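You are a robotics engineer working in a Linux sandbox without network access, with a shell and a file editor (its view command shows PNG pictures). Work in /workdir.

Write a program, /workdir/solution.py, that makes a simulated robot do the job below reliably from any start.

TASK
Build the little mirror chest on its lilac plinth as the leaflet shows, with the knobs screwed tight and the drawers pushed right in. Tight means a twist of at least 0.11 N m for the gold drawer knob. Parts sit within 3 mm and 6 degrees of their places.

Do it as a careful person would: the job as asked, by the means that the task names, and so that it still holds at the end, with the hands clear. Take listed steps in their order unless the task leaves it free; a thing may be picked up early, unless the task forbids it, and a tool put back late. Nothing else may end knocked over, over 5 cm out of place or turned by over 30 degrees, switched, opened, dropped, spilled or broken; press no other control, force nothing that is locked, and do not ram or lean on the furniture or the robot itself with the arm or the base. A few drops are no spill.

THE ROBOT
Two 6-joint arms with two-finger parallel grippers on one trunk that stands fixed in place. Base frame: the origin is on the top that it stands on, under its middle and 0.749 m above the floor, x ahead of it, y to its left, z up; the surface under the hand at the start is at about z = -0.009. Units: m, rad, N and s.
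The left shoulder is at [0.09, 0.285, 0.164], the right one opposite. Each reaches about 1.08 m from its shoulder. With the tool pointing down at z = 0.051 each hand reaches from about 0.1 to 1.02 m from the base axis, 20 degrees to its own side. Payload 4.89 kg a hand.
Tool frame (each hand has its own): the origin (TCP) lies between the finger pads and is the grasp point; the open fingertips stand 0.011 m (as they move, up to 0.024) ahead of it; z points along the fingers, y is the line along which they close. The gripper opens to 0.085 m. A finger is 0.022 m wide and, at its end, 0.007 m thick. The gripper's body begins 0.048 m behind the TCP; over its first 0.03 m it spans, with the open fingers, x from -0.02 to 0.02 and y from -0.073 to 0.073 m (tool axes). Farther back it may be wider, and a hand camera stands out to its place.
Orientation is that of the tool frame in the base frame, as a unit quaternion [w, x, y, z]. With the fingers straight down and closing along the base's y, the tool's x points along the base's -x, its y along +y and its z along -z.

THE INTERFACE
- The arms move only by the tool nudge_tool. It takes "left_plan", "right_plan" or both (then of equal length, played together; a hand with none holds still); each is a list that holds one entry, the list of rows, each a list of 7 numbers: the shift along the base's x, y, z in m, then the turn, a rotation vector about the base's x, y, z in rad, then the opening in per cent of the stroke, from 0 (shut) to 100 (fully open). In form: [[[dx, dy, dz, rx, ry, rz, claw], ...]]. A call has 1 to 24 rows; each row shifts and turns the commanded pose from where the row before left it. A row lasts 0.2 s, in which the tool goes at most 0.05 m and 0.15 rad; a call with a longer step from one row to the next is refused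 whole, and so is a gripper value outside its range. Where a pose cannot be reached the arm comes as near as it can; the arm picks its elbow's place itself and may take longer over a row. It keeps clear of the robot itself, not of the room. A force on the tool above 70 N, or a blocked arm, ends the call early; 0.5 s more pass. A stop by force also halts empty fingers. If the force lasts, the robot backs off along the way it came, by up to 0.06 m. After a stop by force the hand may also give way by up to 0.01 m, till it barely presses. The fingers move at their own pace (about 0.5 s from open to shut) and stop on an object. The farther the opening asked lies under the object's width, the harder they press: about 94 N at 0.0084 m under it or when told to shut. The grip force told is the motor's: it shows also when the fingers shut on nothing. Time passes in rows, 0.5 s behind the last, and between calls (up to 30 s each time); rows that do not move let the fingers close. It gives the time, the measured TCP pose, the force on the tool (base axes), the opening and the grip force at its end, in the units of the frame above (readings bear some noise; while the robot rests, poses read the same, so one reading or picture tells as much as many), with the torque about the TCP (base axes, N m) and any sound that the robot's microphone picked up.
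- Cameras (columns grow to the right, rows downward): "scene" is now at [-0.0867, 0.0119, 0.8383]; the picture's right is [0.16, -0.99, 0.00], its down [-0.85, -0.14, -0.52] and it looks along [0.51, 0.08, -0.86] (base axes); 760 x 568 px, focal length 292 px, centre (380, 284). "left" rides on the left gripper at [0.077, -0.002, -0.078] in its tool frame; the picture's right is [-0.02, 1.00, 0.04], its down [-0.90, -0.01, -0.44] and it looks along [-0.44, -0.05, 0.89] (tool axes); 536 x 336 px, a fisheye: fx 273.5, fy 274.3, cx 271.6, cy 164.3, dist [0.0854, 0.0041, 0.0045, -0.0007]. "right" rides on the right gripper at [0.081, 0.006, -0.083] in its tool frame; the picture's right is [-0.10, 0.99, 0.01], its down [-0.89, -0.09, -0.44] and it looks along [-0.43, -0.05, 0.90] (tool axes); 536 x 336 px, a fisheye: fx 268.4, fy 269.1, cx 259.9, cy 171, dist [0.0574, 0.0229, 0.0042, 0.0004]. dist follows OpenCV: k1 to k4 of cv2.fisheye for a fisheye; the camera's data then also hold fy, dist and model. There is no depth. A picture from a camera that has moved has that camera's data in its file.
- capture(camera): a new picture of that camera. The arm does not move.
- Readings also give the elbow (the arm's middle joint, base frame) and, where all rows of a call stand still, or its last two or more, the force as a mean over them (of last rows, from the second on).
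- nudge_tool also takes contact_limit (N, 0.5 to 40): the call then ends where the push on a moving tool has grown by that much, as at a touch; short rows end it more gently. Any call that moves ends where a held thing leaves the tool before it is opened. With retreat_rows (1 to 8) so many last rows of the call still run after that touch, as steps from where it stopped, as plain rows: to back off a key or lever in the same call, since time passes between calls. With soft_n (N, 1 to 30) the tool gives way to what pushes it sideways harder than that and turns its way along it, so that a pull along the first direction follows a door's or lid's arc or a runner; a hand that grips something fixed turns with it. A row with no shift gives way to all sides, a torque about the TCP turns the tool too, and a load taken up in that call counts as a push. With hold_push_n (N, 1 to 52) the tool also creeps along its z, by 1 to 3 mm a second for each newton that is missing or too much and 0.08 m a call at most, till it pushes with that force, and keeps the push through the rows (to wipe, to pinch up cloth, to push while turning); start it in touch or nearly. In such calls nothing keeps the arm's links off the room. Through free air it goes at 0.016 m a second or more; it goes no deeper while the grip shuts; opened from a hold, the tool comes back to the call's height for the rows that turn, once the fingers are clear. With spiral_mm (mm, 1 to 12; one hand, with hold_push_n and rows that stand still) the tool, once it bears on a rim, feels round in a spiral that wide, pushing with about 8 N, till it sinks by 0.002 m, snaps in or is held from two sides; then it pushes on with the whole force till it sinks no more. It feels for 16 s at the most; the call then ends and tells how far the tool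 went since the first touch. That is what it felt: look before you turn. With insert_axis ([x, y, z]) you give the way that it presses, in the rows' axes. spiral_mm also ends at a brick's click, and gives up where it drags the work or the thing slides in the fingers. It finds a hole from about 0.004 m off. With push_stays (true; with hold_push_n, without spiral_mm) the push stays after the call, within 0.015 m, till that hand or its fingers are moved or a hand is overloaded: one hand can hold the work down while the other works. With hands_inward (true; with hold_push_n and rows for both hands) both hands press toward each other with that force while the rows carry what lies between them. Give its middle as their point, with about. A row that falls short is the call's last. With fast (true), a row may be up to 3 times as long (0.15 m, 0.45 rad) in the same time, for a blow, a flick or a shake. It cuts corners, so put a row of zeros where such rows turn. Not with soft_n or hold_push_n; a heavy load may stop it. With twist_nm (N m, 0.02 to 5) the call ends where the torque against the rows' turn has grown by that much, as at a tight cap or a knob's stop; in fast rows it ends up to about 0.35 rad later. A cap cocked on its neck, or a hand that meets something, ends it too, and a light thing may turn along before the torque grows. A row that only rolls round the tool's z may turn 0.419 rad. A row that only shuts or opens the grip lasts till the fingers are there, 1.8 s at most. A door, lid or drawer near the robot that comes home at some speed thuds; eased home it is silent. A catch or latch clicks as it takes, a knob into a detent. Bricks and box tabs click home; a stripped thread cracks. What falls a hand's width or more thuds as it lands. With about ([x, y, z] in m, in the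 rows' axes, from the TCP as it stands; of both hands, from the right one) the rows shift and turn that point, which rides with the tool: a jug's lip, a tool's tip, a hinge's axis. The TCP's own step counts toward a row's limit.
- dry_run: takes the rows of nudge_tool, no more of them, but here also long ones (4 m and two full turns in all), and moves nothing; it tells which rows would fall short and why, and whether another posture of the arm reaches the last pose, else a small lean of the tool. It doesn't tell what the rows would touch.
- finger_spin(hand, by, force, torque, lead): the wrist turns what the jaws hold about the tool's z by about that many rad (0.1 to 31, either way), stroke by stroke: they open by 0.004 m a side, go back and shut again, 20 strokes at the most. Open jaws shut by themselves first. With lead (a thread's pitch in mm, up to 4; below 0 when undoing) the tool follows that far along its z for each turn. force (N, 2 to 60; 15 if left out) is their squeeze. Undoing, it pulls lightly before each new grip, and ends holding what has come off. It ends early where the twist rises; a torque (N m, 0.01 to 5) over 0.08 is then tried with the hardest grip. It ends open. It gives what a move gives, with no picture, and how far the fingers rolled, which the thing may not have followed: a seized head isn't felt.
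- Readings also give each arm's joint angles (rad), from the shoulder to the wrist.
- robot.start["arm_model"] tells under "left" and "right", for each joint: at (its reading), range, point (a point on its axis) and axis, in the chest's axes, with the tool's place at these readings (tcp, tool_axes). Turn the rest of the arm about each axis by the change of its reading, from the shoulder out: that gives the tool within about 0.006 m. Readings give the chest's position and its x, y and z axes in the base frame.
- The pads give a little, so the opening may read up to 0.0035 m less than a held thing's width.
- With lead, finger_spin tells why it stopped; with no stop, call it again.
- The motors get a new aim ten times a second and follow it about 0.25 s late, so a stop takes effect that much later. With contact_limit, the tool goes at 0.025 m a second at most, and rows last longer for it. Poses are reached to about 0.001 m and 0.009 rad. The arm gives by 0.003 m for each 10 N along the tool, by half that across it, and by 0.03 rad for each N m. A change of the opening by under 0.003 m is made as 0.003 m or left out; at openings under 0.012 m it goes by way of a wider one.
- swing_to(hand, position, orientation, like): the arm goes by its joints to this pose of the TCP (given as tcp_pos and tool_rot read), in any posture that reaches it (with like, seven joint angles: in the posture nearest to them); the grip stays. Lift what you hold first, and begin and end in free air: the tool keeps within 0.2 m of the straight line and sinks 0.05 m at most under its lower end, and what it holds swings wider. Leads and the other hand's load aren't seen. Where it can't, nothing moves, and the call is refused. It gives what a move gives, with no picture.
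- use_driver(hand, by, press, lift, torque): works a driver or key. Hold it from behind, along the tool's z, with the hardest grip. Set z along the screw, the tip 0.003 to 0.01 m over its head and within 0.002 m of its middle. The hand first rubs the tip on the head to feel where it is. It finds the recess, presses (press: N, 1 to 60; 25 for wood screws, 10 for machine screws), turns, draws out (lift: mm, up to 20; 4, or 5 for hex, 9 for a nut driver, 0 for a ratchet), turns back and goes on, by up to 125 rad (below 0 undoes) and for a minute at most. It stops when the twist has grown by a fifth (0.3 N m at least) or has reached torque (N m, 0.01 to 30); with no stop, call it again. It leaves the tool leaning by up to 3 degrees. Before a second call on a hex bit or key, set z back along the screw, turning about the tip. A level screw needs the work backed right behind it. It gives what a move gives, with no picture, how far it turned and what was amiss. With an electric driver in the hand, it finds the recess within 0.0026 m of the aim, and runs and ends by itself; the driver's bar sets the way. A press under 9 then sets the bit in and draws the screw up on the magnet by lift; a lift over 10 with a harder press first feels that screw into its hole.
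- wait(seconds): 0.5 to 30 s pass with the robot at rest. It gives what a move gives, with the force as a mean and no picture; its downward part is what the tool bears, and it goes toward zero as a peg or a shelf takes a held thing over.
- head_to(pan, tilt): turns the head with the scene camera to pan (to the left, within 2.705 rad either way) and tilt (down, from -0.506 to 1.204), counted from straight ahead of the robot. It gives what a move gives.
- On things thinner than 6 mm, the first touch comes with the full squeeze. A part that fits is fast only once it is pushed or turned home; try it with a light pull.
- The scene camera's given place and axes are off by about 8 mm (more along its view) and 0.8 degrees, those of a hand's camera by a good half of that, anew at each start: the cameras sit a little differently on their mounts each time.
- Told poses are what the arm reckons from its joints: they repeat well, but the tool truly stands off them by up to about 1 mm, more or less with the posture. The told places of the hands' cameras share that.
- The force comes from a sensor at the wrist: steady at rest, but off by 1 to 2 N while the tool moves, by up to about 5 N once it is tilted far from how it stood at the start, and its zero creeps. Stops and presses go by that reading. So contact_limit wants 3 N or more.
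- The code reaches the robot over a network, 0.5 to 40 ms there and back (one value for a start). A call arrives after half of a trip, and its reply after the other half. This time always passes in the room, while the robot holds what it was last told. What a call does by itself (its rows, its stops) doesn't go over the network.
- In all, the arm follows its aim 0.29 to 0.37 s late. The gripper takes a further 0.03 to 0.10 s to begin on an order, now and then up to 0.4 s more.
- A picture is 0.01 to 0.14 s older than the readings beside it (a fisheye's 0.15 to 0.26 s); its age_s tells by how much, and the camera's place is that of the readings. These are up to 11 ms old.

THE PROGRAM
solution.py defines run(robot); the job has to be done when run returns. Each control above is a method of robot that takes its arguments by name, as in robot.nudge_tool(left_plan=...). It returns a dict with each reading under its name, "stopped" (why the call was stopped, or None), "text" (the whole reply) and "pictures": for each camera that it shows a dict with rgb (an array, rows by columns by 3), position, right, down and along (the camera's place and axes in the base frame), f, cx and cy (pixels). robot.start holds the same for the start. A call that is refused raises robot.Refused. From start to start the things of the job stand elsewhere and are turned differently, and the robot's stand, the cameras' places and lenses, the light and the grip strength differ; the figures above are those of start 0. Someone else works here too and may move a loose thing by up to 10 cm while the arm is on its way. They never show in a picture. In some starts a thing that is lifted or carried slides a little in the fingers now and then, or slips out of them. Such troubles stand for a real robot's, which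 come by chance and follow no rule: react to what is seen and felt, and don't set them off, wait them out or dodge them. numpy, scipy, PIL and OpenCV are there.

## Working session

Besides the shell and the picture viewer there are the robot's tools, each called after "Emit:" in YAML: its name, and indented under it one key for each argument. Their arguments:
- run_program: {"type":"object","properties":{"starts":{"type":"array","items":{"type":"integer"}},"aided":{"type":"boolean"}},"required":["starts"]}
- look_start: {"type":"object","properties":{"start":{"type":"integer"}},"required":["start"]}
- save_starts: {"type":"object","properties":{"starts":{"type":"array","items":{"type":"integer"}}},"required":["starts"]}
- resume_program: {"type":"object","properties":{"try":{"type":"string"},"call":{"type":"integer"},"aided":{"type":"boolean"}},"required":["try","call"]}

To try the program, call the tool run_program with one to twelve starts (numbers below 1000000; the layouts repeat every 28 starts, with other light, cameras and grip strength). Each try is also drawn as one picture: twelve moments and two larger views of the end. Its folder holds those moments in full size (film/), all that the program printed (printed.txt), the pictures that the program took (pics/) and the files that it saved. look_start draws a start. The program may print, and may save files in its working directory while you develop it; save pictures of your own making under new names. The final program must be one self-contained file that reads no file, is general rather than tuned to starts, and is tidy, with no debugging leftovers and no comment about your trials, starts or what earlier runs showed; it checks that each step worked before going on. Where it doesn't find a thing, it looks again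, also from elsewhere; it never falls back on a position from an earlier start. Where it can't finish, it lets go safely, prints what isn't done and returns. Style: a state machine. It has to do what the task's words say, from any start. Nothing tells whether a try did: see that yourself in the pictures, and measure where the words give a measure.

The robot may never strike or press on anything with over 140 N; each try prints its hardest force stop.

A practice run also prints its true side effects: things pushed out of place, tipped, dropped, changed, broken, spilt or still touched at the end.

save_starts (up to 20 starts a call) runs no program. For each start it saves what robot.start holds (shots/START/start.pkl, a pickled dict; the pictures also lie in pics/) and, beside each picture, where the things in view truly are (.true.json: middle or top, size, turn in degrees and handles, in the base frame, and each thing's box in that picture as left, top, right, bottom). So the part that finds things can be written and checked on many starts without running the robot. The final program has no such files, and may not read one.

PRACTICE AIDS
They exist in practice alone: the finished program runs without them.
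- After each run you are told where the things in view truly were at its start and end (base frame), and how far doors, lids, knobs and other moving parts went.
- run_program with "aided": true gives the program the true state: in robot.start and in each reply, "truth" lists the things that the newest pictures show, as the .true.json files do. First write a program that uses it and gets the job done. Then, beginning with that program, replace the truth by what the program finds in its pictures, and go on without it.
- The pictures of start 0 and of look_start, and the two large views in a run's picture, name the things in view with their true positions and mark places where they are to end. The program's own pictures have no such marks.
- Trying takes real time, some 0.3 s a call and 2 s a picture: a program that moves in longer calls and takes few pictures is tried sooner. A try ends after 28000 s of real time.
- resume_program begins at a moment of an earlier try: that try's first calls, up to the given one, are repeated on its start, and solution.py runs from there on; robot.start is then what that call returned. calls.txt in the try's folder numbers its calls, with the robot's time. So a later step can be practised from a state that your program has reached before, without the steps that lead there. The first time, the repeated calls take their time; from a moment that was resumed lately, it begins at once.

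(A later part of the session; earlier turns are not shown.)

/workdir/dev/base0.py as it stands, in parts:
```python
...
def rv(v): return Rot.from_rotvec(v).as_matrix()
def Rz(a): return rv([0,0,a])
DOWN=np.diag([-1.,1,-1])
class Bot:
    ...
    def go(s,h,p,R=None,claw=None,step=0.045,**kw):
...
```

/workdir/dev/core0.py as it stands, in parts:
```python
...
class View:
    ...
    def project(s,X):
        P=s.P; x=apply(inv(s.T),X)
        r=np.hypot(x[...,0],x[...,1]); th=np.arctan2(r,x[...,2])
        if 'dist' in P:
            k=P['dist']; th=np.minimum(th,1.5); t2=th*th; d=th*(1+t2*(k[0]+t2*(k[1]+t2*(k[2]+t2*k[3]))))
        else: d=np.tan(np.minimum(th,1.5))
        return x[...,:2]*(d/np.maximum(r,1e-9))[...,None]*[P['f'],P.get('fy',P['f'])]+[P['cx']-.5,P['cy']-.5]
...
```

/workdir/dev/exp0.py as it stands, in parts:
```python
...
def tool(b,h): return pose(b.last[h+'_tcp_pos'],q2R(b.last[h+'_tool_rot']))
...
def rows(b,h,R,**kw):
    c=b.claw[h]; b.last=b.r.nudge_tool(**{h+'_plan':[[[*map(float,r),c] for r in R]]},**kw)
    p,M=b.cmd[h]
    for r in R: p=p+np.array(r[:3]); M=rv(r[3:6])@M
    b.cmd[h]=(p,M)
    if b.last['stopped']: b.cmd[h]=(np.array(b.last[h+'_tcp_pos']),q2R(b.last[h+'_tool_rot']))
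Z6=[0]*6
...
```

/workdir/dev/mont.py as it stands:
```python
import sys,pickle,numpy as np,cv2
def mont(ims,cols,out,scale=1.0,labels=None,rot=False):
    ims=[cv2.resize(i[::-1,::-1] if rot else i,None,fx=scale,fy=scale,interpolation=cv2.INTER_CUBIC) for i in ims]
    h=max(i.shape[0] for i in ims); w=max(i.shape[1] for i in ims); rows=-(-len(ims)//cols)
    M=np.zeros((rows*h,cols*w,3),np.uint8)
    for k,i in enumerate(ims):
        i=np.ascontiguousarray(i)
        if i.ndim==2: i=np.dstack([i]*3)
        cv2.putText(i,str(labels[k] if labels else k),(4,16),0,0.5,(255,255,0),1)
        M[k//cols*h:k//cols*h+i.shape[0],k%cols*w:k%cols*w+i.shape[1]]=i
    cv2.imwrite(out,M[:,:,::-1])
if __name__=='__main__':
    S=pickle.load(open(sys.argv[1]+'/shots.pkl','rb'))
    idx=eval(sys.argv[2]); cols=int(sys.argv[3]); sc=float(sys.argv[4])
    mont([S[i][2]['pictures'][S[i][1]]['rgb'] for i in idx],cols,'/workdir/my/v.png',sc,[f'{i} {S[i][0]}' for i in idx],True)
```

View /workdir/my/v.png

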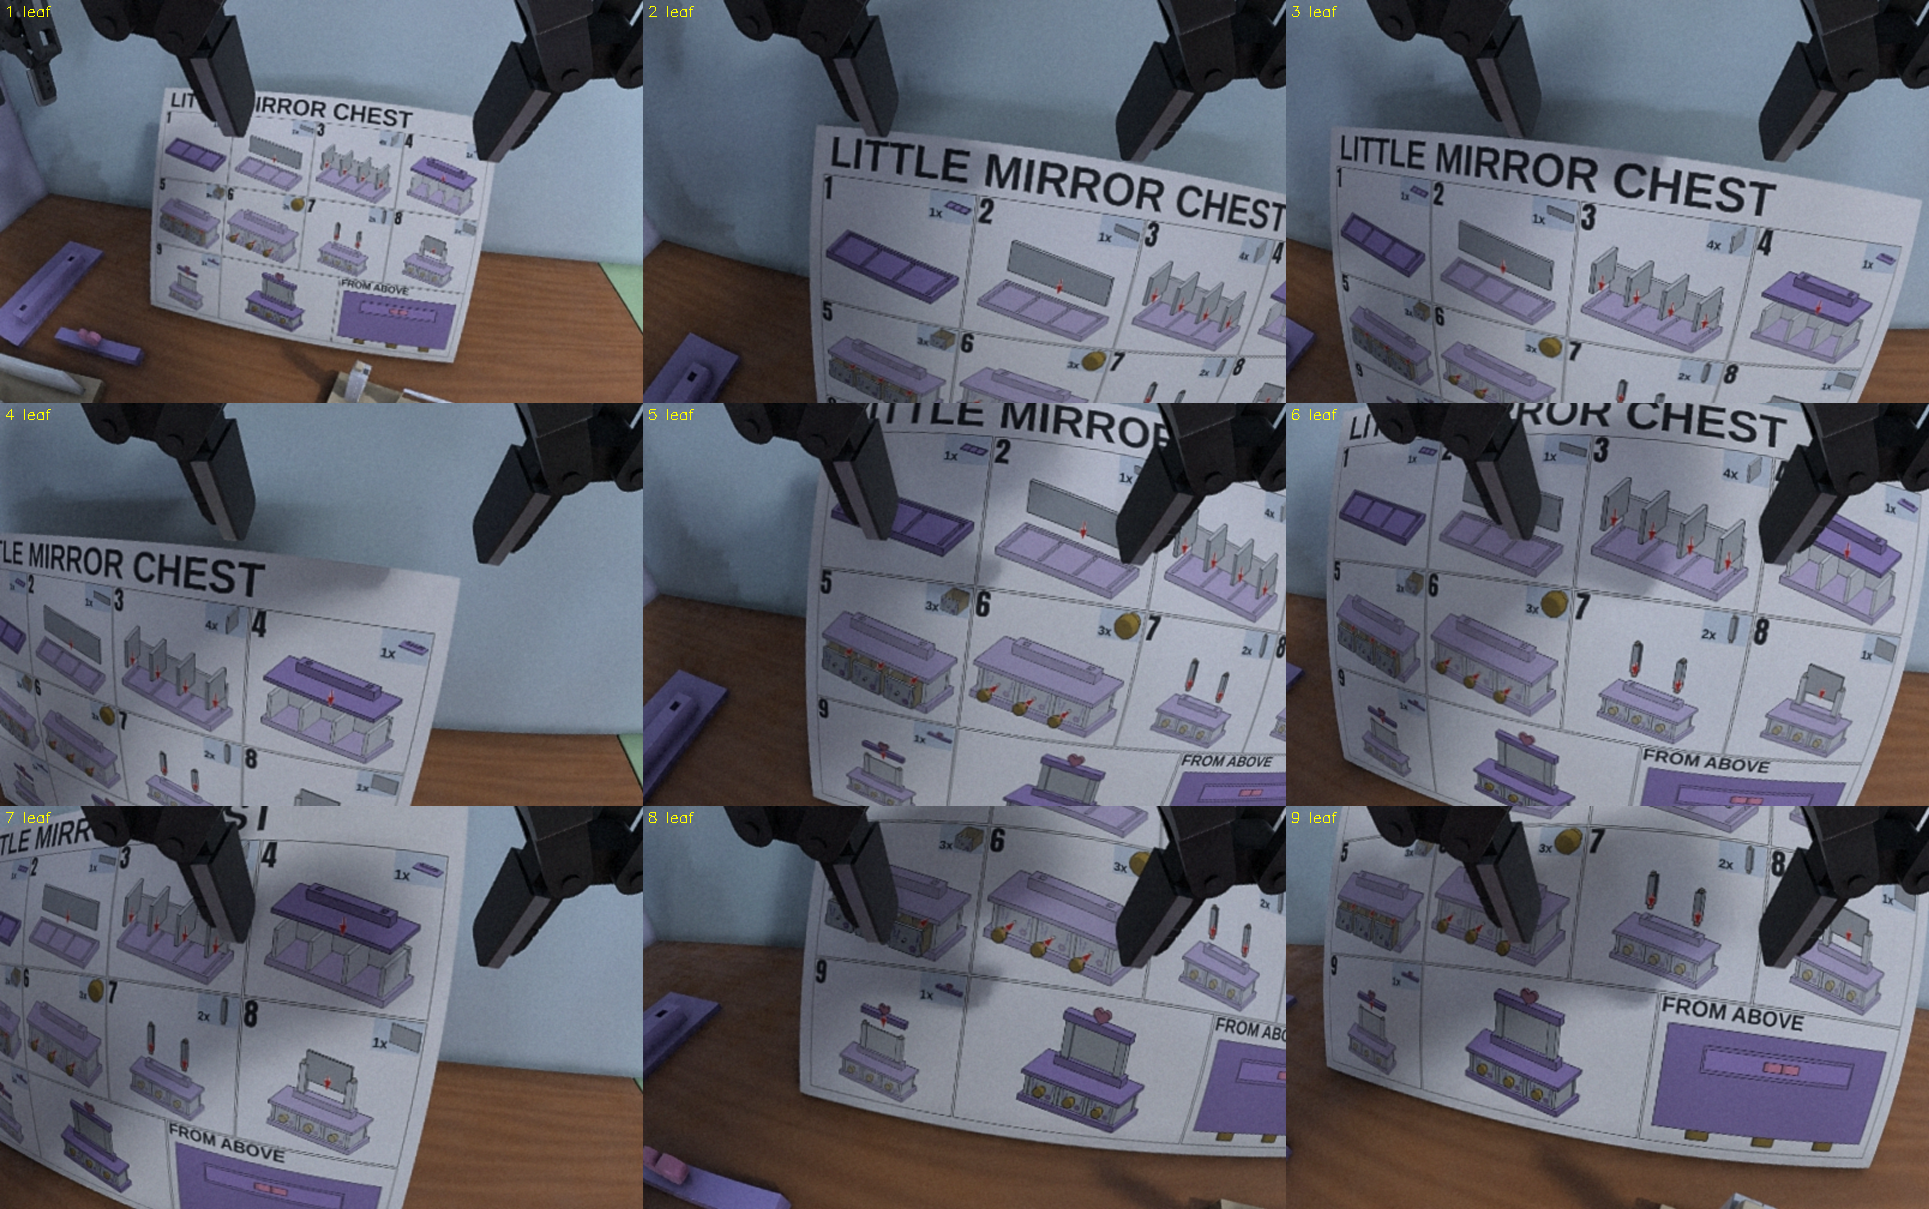

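```bash
cd /workdir; cat dev/base0.py dev/core0.py dev/exp0.py > solution.py; cat >> solution.py <<'EOF'
def run(robot):
    b=Bot(robot); h='right'; L=[]
    b.go('left',[0.35,0.3,0.3])
    def rec(tag): L.append((tag,b.cmd[h][0].copy(),b.cmd[h][1].copy(),tool(b,h),b.last[h+'_joint angles'],b.last['time']))
    rec('start')
    for R in (Rz(.7)@DOWN,Rz(1.3)@rv([0,-.7,0])@DOWN):
        b.go(h,[.3,-.05,.2],R); rec('go')
        for k in range(14): rows(b,h,[[.00017,.00023,-.00013,0,0,0],Z6]); rec('p')
        for k in range(8): rows(b,h,[[-.00017,-.00023,.00013,0,0,0],Z6]); rec('p')
        for k in range(16): rows(b,h,[[0,0,0,.0011,.0017,.0023],Z6]); rec('w')
    pickle.dump(L,open('q.pkl','wb'))
EOF
```

```text
(no output)
```

Emit:
run_program:
  starts: [2,5]
  aided: true

```text
start 2: the program ran to its end; ended at 83 s after 79 calls; force stops 0; side effects: none; picture: runs/011_start2/film.png
truly, at the start (base frame, m): lilac chest plinth middle [0.326, 0.119, 0.002], turned -90.0 degrees; short chest wall middle [0.299, 0.434, 0.026], turned 95.0 degrees; short chest wall middle [0.304, 0.383, 0.026], turned 95.0 degrees; short chest wall middle [0.309, 0.331, 0.026], turned 95.0 degrees; short chest wall middle [0.314, 0.279, 0.026], turned 95.0 degrees; long chest wall middle [0.382, 0.364, 0.026], turned 95.0 degrees; lilac chest top middle [0.515, 0.45, 0.007], turned 175.0 degrees; floral chest drawer middle [0.322, -0.08, 0.032], turned 87.0 degrees; floral chest drawer middle [0.316, -0.153, 0.032], turned -71.0 degrees; floral chest drawer middle [0.216, -0.277, 0.032], turned -4.0 degrees; grooved mirror post middle [0.45, -0.023, 0.042], turned -113.0 degrees; grooved mirror post middle [0.397, -0.201, 0.042], turned -12.0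 degrees; acrylic mirror pane middle [0.423, -0.112, 0.033], turned 74.0 degrees; lilac heart rail middle [0.451, 0.295, 0.014], turned 92.0 degrees; gold drawer knob middle [0.173, 0.051, 0.003], turned 168.0 degrees; gold drawer knob middle [0.253, -0.135, 0.003], turned -154.0 degrees
truly, at the end (base frame, m): lilac chest plinth middle [0.326, 0.119, 0.002], turned -90.0 degrees; short chest wall middle [0.299, 0.434, 0.026], turned 95.0 degrees; short chest wall middle [0.304, 0.383, 0.026], turned 95.0 degrees; short chest wall middle [0.309, 0.331, 0.026], turned 95.0 degrees; short chest wall middle [0.314, 0.279, 0.026], turned 95.0 degrees; long chest wall middle [0.382, 0.364, 0.026], turned 95.0 degrees; lilac chest top middle [0.515, 0.45, 0.007], turned 175.0 degrees; floral chest drawer middle [0.322, -0.08, 0.032], turned 87.0 degrees; floral chest drawer middle [0.316, -0.153, 0.032], turned -71.0 degrees; floral chest drawer middle [0.216, -0.277, 0.032], turned -4.0 degrees; grooved mirror post middle [0.45, -0.023, 0.042], turned -113.0 degrees; grooved mirror post middle [0.397, -0.201, 0.042], turned -12.0 degrees; acrylic mirror pane middle [0.423, -0.112, 0.033], turned 74.0 degrees; lilac heart rail middle [0.451, 0.295, 0.014], turned 92.0 degrees; gold drawer knob middle [0.173, 0.051, 0.003], turned 168.0 degrees; gold drawer knob middle [0.253, -0.135, 0.003], turned -154.0 degrees

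start 5: the program ran to its end; ended at 86 s after 79 calls; force stops 0; side effects: none; picture: runs/011_start5/film.png
truly, at the start (base frame, m): lilac chest plinth middle [0.33, 0.055, -0.003], turned 161.0 degrees; short chest wall middle [0.21, 0.36, 0.021], turned 115.0 degrees; short chest wall middle [0.231, 0.313, 0.021], turned 115.0 degrees; short chest wall middle [0.253, 0.266, 0.021], turned 115.0 degrees; short chest wall middle [0.275, 0.219, 0.021], turned 115.0 degrees; long chest wall middle [0.311, 0.321, 0.021], turned 115.0 degrees; lilac chest top middle [0.486, 0.366, 0.002], turned -152.0 degrees; floral chest drawer middle [0.343, -0.13, 0.027], turned -68.0 degrees; floral chest drawer middle [0.333, -0.206, 0.027], turned -98.0 degrees; floral chest drawer middle [0.354, -0.309, 0.027], turned -119.0 degrees; grooved mirror post middle [0.436, -0.142, 0.036], turned -79.0 degrees; grooved mirror post middle [0.438, -0.327, 0.036], turned 94.0 degrees; acrylic mirror pane middle [0.437, -0.234, 0.027], turned 91.0 degrees; lilac heart rail middle [0.136, 0.167, 0.009], turned -92.0 degrees; gold drawer knob middle [0.264, -0.115, -0.002], turned 163.0 degrees; gold drawer knob middle [0.167, -0.103, -0.002], turned 136.0 degrees
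truly, at the end (base frame, m): lilac chest plinth middle [0.33, 0.055, -0.003], turned 161.0 degrees; short chest wall middle [0.21, 0.36, 0.021], turned 115.0 degrees; short chest wall middle [0.231, 0.313, 0.021], turned 115.0 degrees; short chest wall middle [0.253, 0.266, 0.021], turned 115.0 degrees; short chest wall middle [0.275, 0.219, 0.021], turned 115.0 degrees; long chest wall middle [0.311, 0.321, 0.021], turned 115.0 degrees; lilac chest top middle [0.486, 0.366, 0.002], turned -152.0 degrees; floral chest drawer middle [0.343, -0.13, 0.027], turned -68.0 degrees; floral chest drawer middle [0.333, -0.206, 0.027], turned -98.0 degrees; floral chest drawer middle [0.354, -0.309, 0.027], turned -119.0 degrees; grooved mirror post middle [0.436, -0.142, 0.036], turned -79.0 degrees; grooved mirror post middle [0.438, -0.327, 0.036], turned 94.0 degrees; acrylic mirror pane middle [0.437, -0.234, 0.027], turned 91.0 degrees; lilac heart rail middle [0.136, 0.167, 0.009], turned -92.0 degrees; gold drawer knob middle [0.264, -0.115, -0.002], turned 163.0 degrees; gold drawer knob middle [0.167, -0.103, -0.002], turned 136.0 degrees
```

```bash
cd /workdir; ls -la --time-style=full-iso runs/011*/ runs/012*/ | head -30
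```

```text
runs/011_start2/:
total 1504
drwxr-xr-x  4 agent agent    4096 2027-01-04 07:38:24.485865297 +0000 .
drwxr-xr-x 12 agent agent    4096 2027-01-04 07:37:40.505863195 +0000 ..
-rw-r--r--  1 agent agent    1642 1970-01-01 00:00:00.000000000 +0000 calls.txt
drwxr-xr-x  2 agent agent    4096 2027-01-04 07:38:24.469865297 +0000 film
-rw-r--r--  1 agent agent 1464031 1970-01-01 00:00:00.000000000 +0000 film.png
drwxr-xr-x  2 agent agent    4096 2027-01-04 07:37:30.275052719 +0000 pics
-rw-r--r--  1 agent agent       0 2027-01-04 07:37:30.241485539 +0000 printed.txt
-rw-r--r--  1 agent agent   31749 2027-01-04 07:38:19.135860937 +0000 q.pkl
-rw-r--r--  1 agent agent   16387 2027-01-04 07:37:29.976490314 +0000 solution.py

runs/011_start5/:
total 1516
drwxr-xr-x  4 agent agent    4096 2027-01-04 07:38:36.013865849 +0000 .
drwxr-xr-x 12 agent agent    4096 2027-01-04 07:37:40.505863195 +0000 ..
-rw-r--r--  1 agent agent    1643 1970-01-01 00:00:00.000000000 +0000 calls.txt
drwxr-xr-x  2 agent agent    4096 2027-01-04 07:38:35.997865848 +0000 film
-rw-r--r--  1 agent agent 1475834 1970-01-01 00:00:00.000000000 +0000 film.png
drwxr-xr-x  2 agent agent    4096 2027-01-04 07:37:40.813875283 +0000 pics
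-rw-r--r--  1 agent agent       0 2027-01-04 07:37:40.785863208 +0000 printed.txt
-rw-r--r--  1 agent agent   31749 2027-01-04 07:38:30.655496882 +0000 q.pkl
-rw-r--r--  1 agent agent   16387 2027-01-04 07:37:40.512933184 +0000 solution.pyls: cannot access 'runs/012*/': No such file or directory
```

```bash
cd /workdir; cat > dev/q.py <<'EOF'
import pickle,numpy as np
from scipy.spatial.transform import Rotation as R
import matplotlib; matplotlib.use('Agg'); import matplotlib.pyplot as plt
fig,ax=plt.subplots(4,4,figsize=(18,12))
for i,s in enumerate((2,5)):
    L=pickle.load(open(f'runs/011_start{s}/q.pkl','rb')); print(L[0][1])
    for j in range(2):
        M=L[1+39*j:1+39*(j+1)]; a=ax[2*i+j]
        p0=M[0][1];R0=M[0][2]
        c=np.array([m[1]-p0 for m in M])*1000; p=np.array([m[3][:3,3]-p0 for m in M])*1000
        cw=np.array([R.from_matrix(m[2]@R0.T).as_rotvec() for m in M])*1000; w=np.array([R.from_matrix(m[3][:3,:3]@R0.T).as_rotvec() for m in M])*1000
        q=np.array([m[4] for m in M]); q=(q-q[0])*1000
        for k,col in enumerate('rgb'): a[0].plot(c[:,k],col+':'); a[0].plot(p[:,k],col); a[1].plot(cw[:,k],col+':'); a[1].plot(w[:,k],col)
        a[2].plot(q[:,[0,1,3]]); a[3].plot(q[:,4:])
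plt.tight_layout(); plt.savefig('my/v.png',dpi=80)
EOF
python3 dev/q.py
```

```text
Traceback (most recent call last):
  File "/workdir/dev/q.py", line 3, in <module>
    import matplotlib; matplotlib.use('Agg'); import matplotlib.pyplot as plt
    ^^^^^^^^^^^^^^^^^
ModuleNotFoundError: No module named 'matplotlib'
```

```bash
cd /workdir; cat > dev/plot.py <<'EOF'
import numpy as np,cv2
COL=[(0,0,220),(0,160,0),(220,0,0),(0,140,220),(160,0,160),(120,120,0)]
def panel(Y,dots=None,title='',w=440,h=260,x=None):
    Y=np.atleast_2d(np.asarray(Y,float).T).T; A=Y if dots is None else np.c_[Y,dots]
    lo,hi=np.nanmin(A),np.nanmax(A); hi+=1e-9; im=np.full((h,w,3),255,np.uint8)
    x=np.arange(len(Y)) if x is None else np.asarray(x,float); X=40+(x-x.min())/(np.ptp(x)+1e-9)*(w-50); f=lambda y:h-12-(y-lo)/(hi-lo)*(h-30)
    st=10**np.floor(np.log10((hi-lo)/2)); st*=2 if (hi-lo)/st>10 else 1
    for g in np.arange(np.ceil(lo/st)*st,hi,st): cv2.line(im,(40,int(f(g))),(w,int(f(g))),(220,220,220)); cv2.putText(im,'%.4g'%round(g,8),(0,int(f(g))+4),0,.38,(0,0,0))
    for k in range(Y.shape[1]):
        cv2.polylines(im,[np.c_[X,f(Y[:,k])].astype(np.int32)],False,COL[k%6],1,cv2.LINE_AA)
        if dots is not None:
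            for a,b in zip(X,f(np.asarray(dots)[:,k])): cv2.circle(im,(int(a),int(b)),1,COL[k%6],-1)
    cv2.putText(im,title+' x:%.4g..%.4g'%(x.min(),x.max()),(45,12),0,.42,(0,0,0)); return im
def grid(P,cols,out='/workdir/my/v.png'):
    while len(P)%cols: P.append(P[0]*0+255)
    cv2.imwrite(out,np.vstack([np.hstack(P[i:i+cols]) for i in range(0,len(P),cols)]))
EOF
cat > dev/q.py <<'EOF'
import pickle,numpy as np
from scipy.spatial.transform import Rotation as R
from plot import *
P=[]
for i,s in enumerate((2,5)):
    L=pickle.load(open(f'runs/011_start{s}/q.pkl','rb')); print(L[0][1])
    for j in range(2):
        M=L[1+39*j:1+39*(j+1)]
        p0=M[0][1];R0=M[0][2]
        c=np.array([m[1]-p0 for m in M])*1000; p=np.array([m[3][:3,3]-p0 for m in M])*1000
        cw=np.array([R.from_matrix(m[2]@R0.T).as_rotvec() for m in M])*1000; w=np.array([R.from_matrix(m[3][:3,:3]@R0.T).as_rotvec() for m in M])*1000
        q=np.array([m[4] for m in M]); q=(q-q[0])*1000
        P+=[panel(p,c,'pos'),panel(w,cw,'rot'),panel(q[:,[0,1,3,4,5,6]],None,'q')]
grid(P,3)
EOF
python3 dev/q.py
```

```text
[ 0.5576 -0.0613  0.2971]
[ 0.577  -0.1844  0.2811]
```

View /workdir/my/v.png

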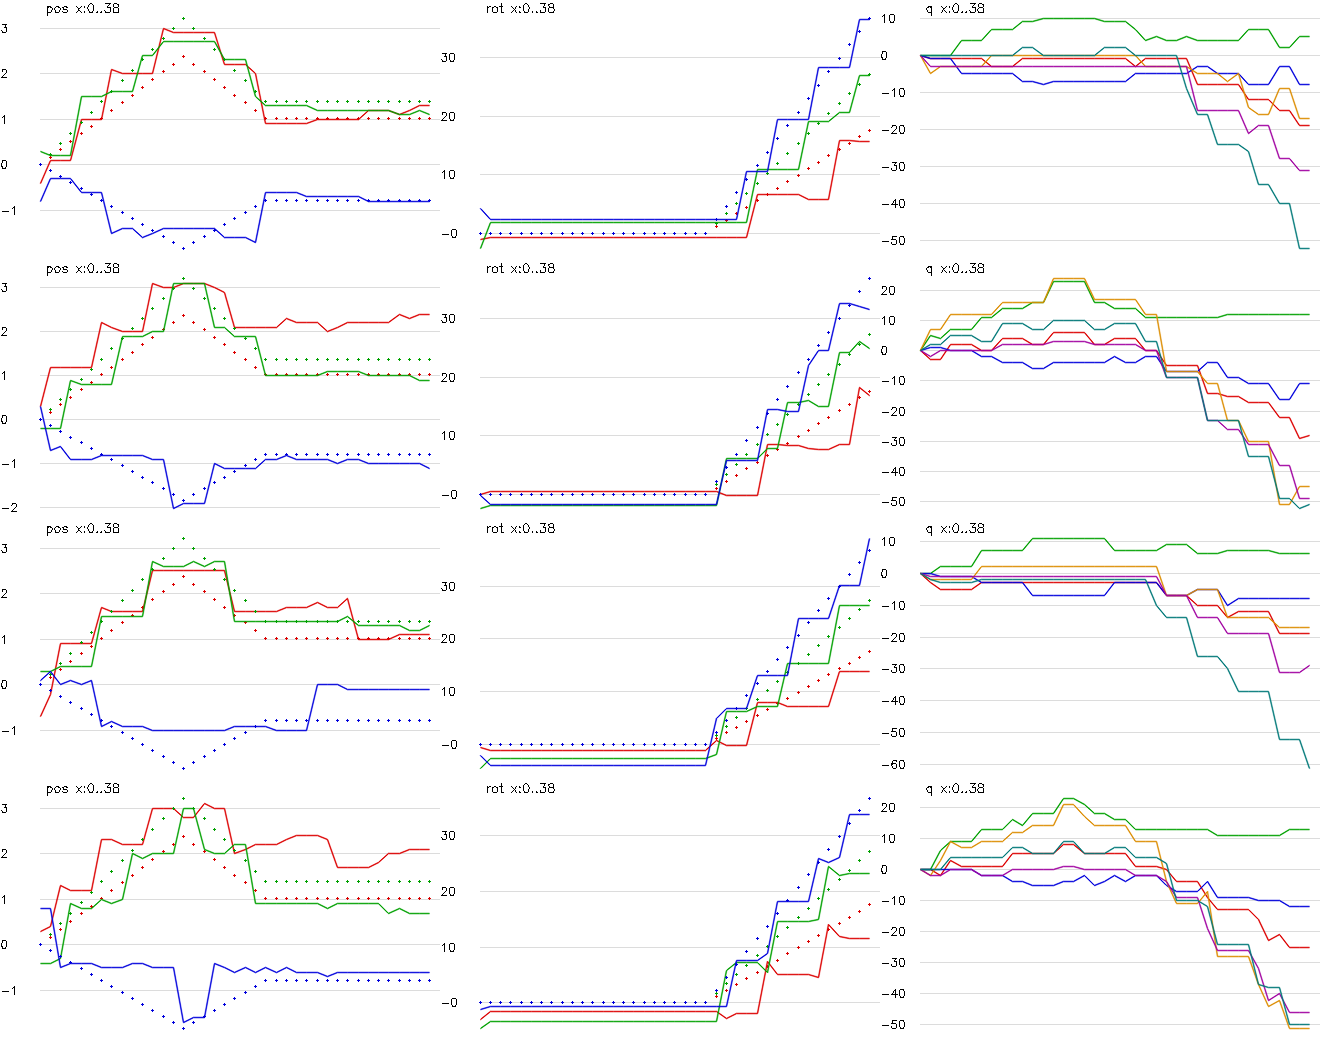

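```bash
cd /workdir
cat > dev/ortho.py <<'EOF'
import sys,pickle,json; from core0 import *; from mont import mont
ims=[];lab=[]
for s in eval(sys.argv[1]):
    o=pickle.load(open(f'shots/{s}/start.pkl','rb')); v=View(o,'scene',{'scene':np.eye(4)})
    r=.004; x=np.arange(.95,-.15,-r); y=np.arange(.85,-.75,-r); X=np.stack([*np.meshgrid(x,y,indexing='ij'),np.full((len(x),len(y)),-.005)],-1)
    im=cv2.remap(v.rgb,v.project(X).astype(np.float32),None,cv2.INTER_LINEAR)
    for gx in np.arange(0,.91,.1):
        for gy in np.arange(-.7,.81,.1): cv2.circle(im,(int((.85-gy)/r),int((.95-gx)/r)),2 if abs(gy)<.01 or abs(gx-.6)<.01 else 1,(0,255,0),-1)
    ims.append(im); lab.append(s)
mont(ims,5,'my/v.png',1,lab)
EOF
python3 dev/ortho.py "[*range(11),39,*range(12,28)]"
```

```text
(no output)
```

View /workdir/my/v.png

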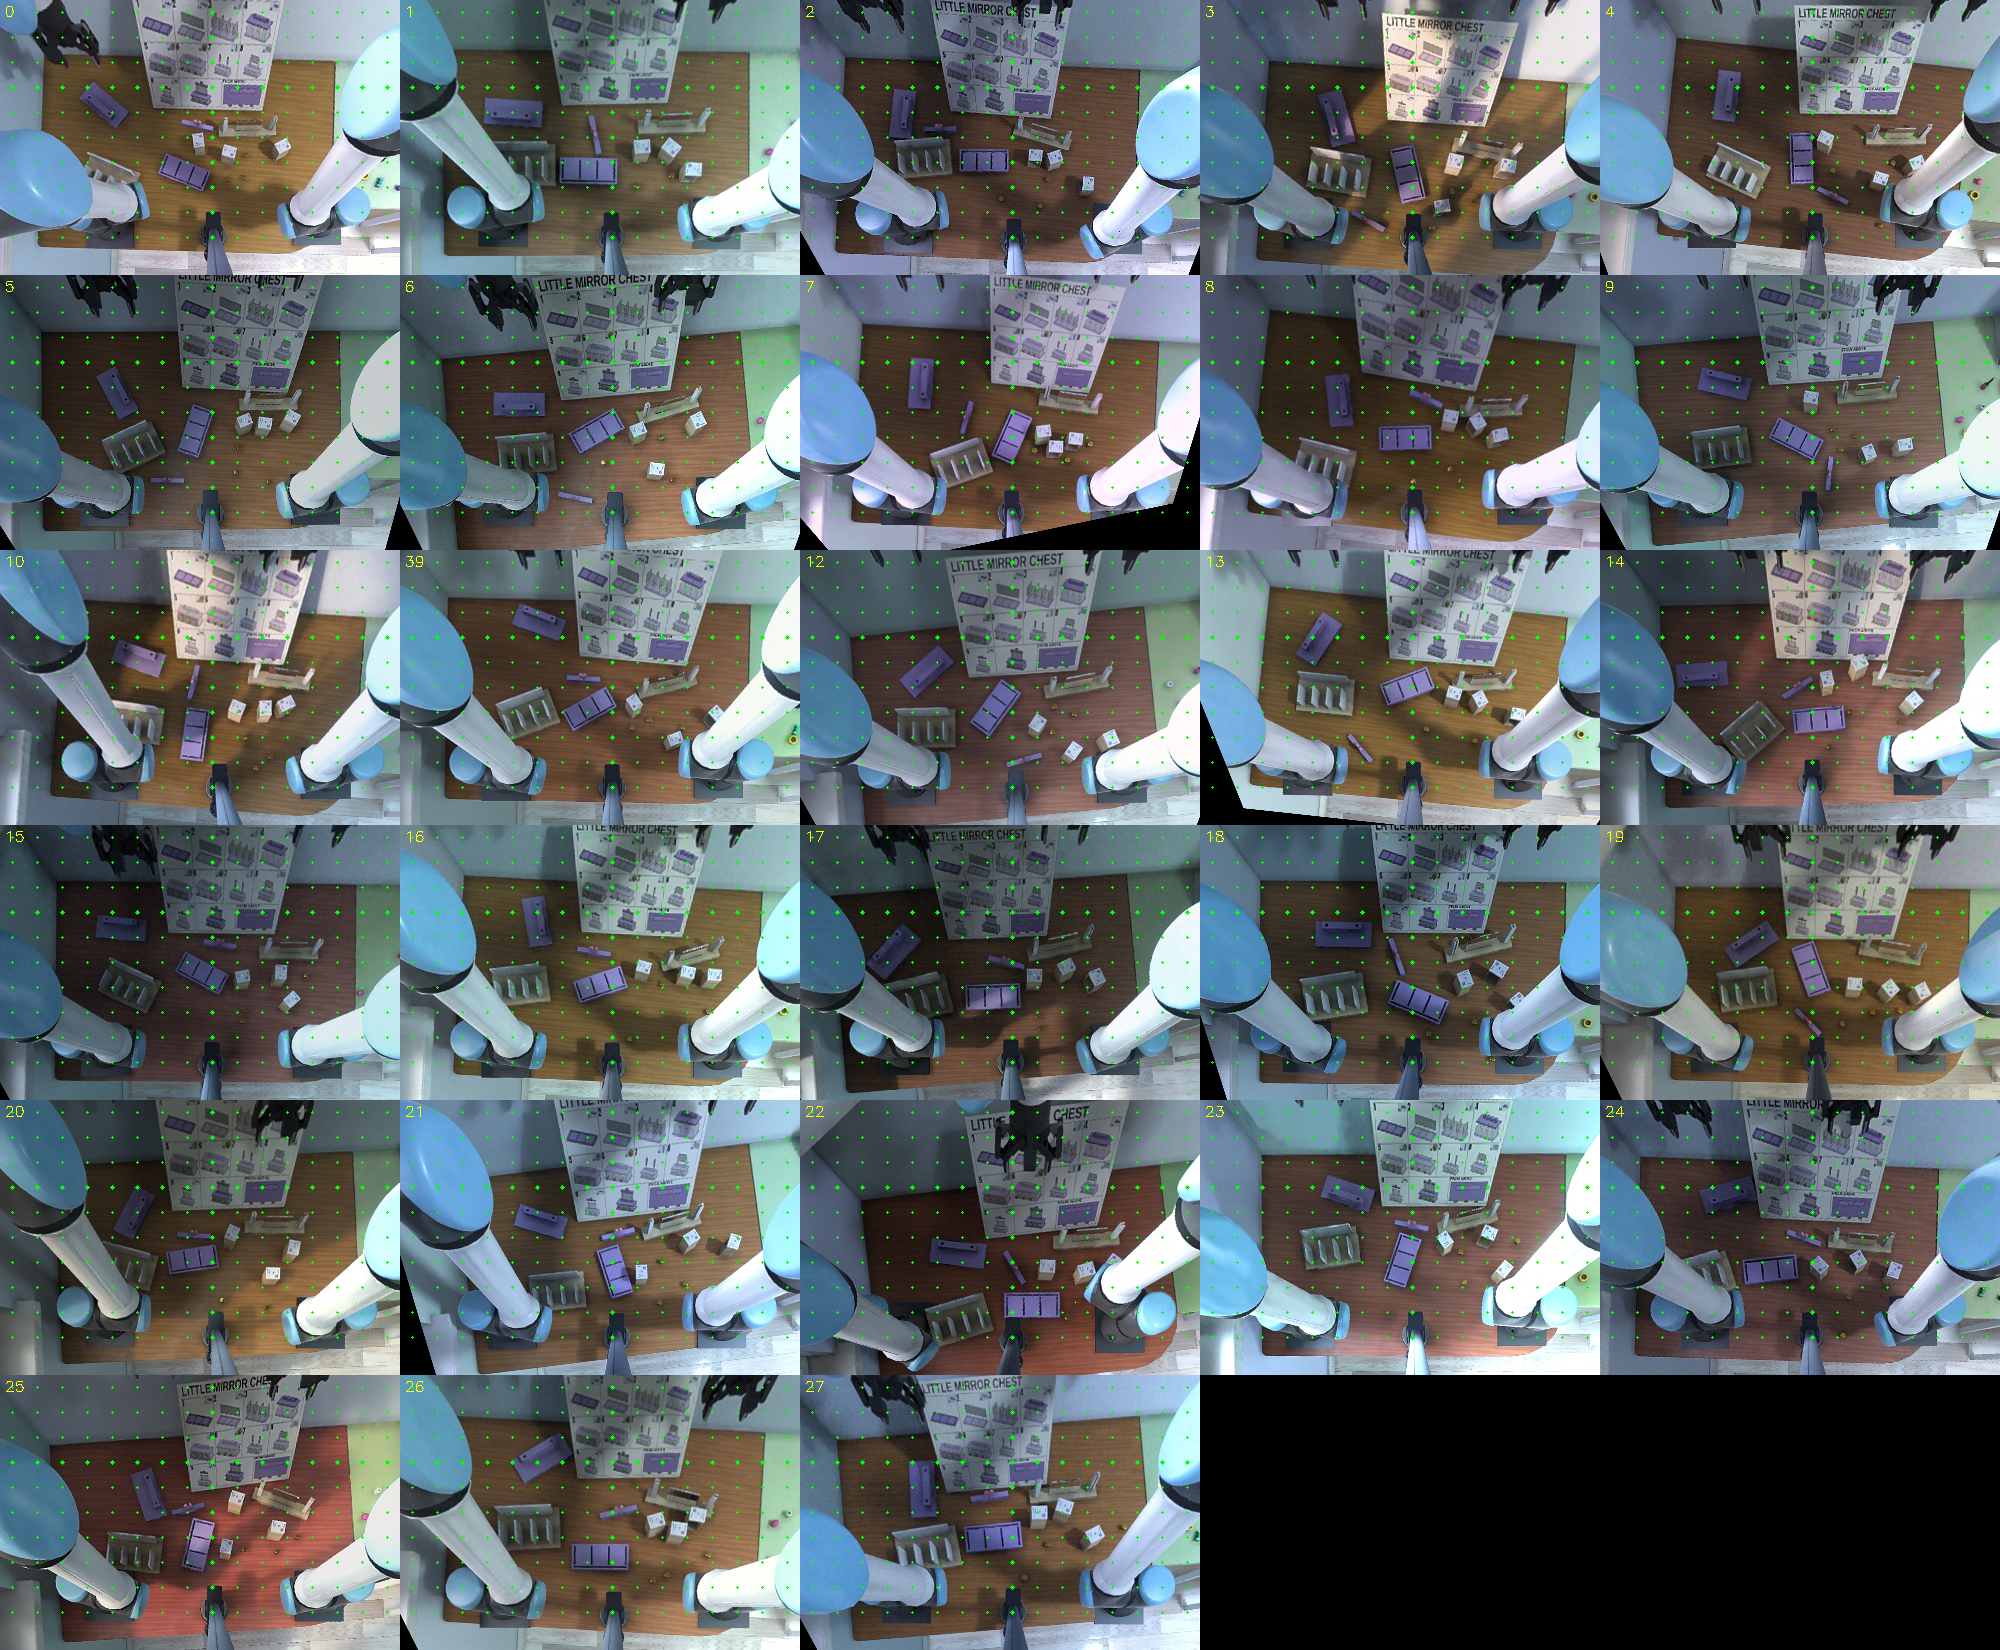

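```bash
cd /workdir; python3 -c "
import pickle,numpy as np
for s in [*range(11),39,*range(12,28)]:
    o=pickle.load(open(f'shots/{s}/start.pkl','rb'))
    print(s,*[str(np.round(o[h+k],2).tolist()).replace(' ','') for h in('left','right') for k in('_tcp_pos','_joint angles')],o['arm_model']['right']['point'][0][:2] if s in(0,22,13) else '')
"; cat dev/meas1.py | head -20; python3 dev/mont.py runs/005_start23 "[*range(27,43)]" 4 .9
```

```text
0 [0.47,0.37,0.26] [-0.22,-0.22,0.0,1.99,1.77,1.57,-0.22] [0.62,-0.18,0.31] [0.19,0.24,0.0,1.4,1.63,1.57,0.19] [0.06, -0.42]
1 [0.66,0.39,0.27] [-0.17,0.24,0.0,1.5,1.74,1.57,-0.17] [0.52,-0.21,0.3] [0.17,0.0,0.0,1.68,1.69,1.57,0.17] 
2 [0.55,0.36,0.28] [-0.14,-0.03,0.0,1.76,1.73,1.57,-0.14] [0.56,-0.06,0.3] [0.4,0.26,0.0,1.4,1.66,1.57,0.4] 
3 [0.53,0.18,0.31] [0.22,0.06,0.0,1.62,1.68,1.57,0.22] [0.57,-0.31,0.29] [-0.04,0.04,0.0,1.68,1.73,1.57,-0.04] 
4 [0.53,0.19,0.33] [0.2,0.03,0.0,1.58,1.61,1.57,0.2] [0.61,-0.38,0.24] [-0.18,0.13,0.0,1.7,1.83,1.57,-0.18] 
5 [0.5,0.25,0.29] [0.08,-0.08,0.0,1.8,1.72,1.57,0.08] [0.58,-0.18,0.28] [0.19,0.15,0.0,1.57,1.73,1.57,0.19] 
6 [0.49,0.27,0.26] [0.02,-0.12,0.0,1.9,1.78,1.57,0.02] [0.54,-0.16,0.26] [0.24,0.1,0.0,1.68,1.78,1.57,0.24] 
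7 [0.56,0.23,0.31] [0.1,0.06,0.0,1.61,1.67,1.57,0.11] [0.57,-0.26,0.32] [0.05,0.07,0.0,1.57,1.64,1.57,0.05] 
8 [0.53,0.2,0.32] [0.18,0.02,0.0,1.62,1.64,1.57,0.18] [0.51,-0.28,0.27] [0.01,-0.07,0.0,1.83,1.76,1.57,0.01] 
9 [0.52,0.21,0.33] [0.17,-0.0,0.0,1.61,1.6,1.57,0.16] [0.51,-0.22,0.29] [0.13,-0.03,0.0,1.74,1.71,1.57,0.13] 
10 [0.69,0.3,0.26] [-0.02,0.33,0.0,1.42,1.74,1.57,-0.02] [0.58,-0.17,0.25] [0.21,0.2,0.0,1.6,1.8,1.57,0.21] 
39 [0.59,0.18,0.26] [0.19,0.19,0.0,1.59,1.78,1.57,0.19] [0.63,-0.33,0.31] [-0.08,0.17,0.0,1.48,1.65,1.57,-0.08] 
12 [0.54,0.28,0.34] [0.01,-0.02,0.0,1.62,1.6,1.57,0.01] [0.51,-0.23,0.33] [0.12,-0.04,0.0,1.65,1.61,1.57,0.13] 
13 [0.51,0.24,0.33] [0.09,-0.08,0.0,1.68,1.6,1.57,0.09] [0.6,-0.32,0.25] [-0.07,0.11,0.0,1.7,1.8,1.57,-0.07] [0.06, -0.42]
14 [0.55,0.13,0.28] [0.3,0.14,0.0,1.59,1.74,1.57,0.3] [0.53,-0.32,0.27] [-0.07,-0.06,0.0,1.84,1.78,1.57,-0.07] 
15 [0.52,0.22,0.25] [0.14,-0.0,0.0,1.83,1.83,1.57,0.14] [0.51,-0.24,0.34] [0.1,-0.07,0.0,1.66,1.59,1.57,0.1] 
16 [0.62,0.21,0.31] [0.14,0.22,0.0,1.44,1.65,1.57,0.14] [0.59,-0.28,0.27] [0.0,0.12,0.0,1.66,1.78,1.57,0.0] 
17 [0.56,0.29,0.24] [-0.01,0.04,0.0,1.8,1.85,1.57,-0.01] [0.55,-0.13,0.31] [0.3,0.14,0.0,1.53,1.66,1.57,0.3] 
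18 [0.55,0.11,0.32] [0.32,0.16,0.0,1.46,1.62,1.57,0.32] [0.57,-0.3,0.25] [-0.03,0.06,0.0,1.74,1.81,1.57,-0.03] 
19 [0.54,0.14,0.27] [0.28,0.13,0.0,1.62,1.75,1.57,0.28] [0.54,-0.28,0.26] [0.01,0.01,0.0,1.78,1.78,1.57,0.01] 
20 [0.65,0.26,0.24] [0.05,0.26,0.0,1.53,1.8,1.57,0.05] [0.54,-0.16,0.24] [0.25,0.12,0.0,1.73,1.85,1.57,0.25] 
21 [0.63,0.17,0.29] [0.2,0.28,0.0,1.39,1.67,1.57,0.2] [0.55,-0.29,0.31] [-0.01,-0.0,0.0,1.68,1.67,1.57,-0.01] 
22 [0.39,-0.04,0.32] [0.71,0.13,0.0,1.51,1.64,1.57,0.71] [0.52,-0.59,0.31] [-0.62,-0.04,0.0,1.69,1.65,1.57,-0.62] [0.06, -0.42]
23 [0.52,0.22,0.35] [0.14,-0.03,0.0,1.6,1.58,1.57,0.14] [0.62,-0.33,0.32] [-0.08,0.14,0.0,1.48,1.62,1.57,-0.08] 
24 [0.55,0.32,0.25] [-0.08,0.01,0.0,1.81,1.82,1.57,-0.08] [0.55,-0.11,0.26] [0.32,0.18,0.0,1.59,1.78,1.57,0.33] 
25 [0.54,0.15,0.33] [0.27,0.1,0.0,1.5,1.6,1.57,0.27] [0.53,-0.19,0.3] [0.19,0.03,0.0,1.67,1.7,1.58,0.19] 
26 [0.65,0.21,0.25] [0.13,0.3,0.0,1.48,1.78,1.57,0.13] [0.49,-0.28,0.27] [0.02,-0.13,0.0,1.88,1.75,1.57,0.02] 
27 [0.48,0.29,0.28] [-0.02,-0.17,0.0,1.9,1.73,1.57,-0.02] [0.65,-0.28,0.27] [0.01,0.26,0.0,1.47,1.73,1.57,0.0] 
import sys; sys.path.insert(0,'/workdir/dev')
from core0 import *; from mont import mont; import pickle
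S=pickle.load(open('/workdir/runs/005_start23/shots.pkl','rb'))
print(list(S[0][2]))
mounts={h:np.eye(4) for h in('left','right')}
V=[View(o,h,mounts) for n,h,o in S]
s=0.197/0.21
def th(sol,x,y,z,yaw): return Thing(sol,s,pose([x,y,z],turn(EZ*np.radians(yaw))))
pl=th(PLINTH(),.295,.048,-.002,-19)
vs=[V[i] for i in(0,1,2,3,12,13,16,17,18,19,20,27,22)]
ms=fit([pl],vs,[(0,1,2,5)],reaches=(14,12,10,8,8,6,6,4,3,2,2,2),calib=True,scale=True,verbose=True)
print(show(pl.T),pl.scale*210,{h:show(m) for h,m in mounts.items()})
for m in ms: print(m['view'].hand,len(m['d']),'%.2f %.2f'%(np.mean(np.abs(m['d'])<1),np.median(np.abs(m['d']))))
mont([draw(V[i],[pl],2) for i in(0,2,19,20)],2,'/workdir/my/v.png',1,rot=True)
pickle.dump((mounts,pl.T,pl.scale),open('/workdir/my/cal23.pkl','wb'))
```

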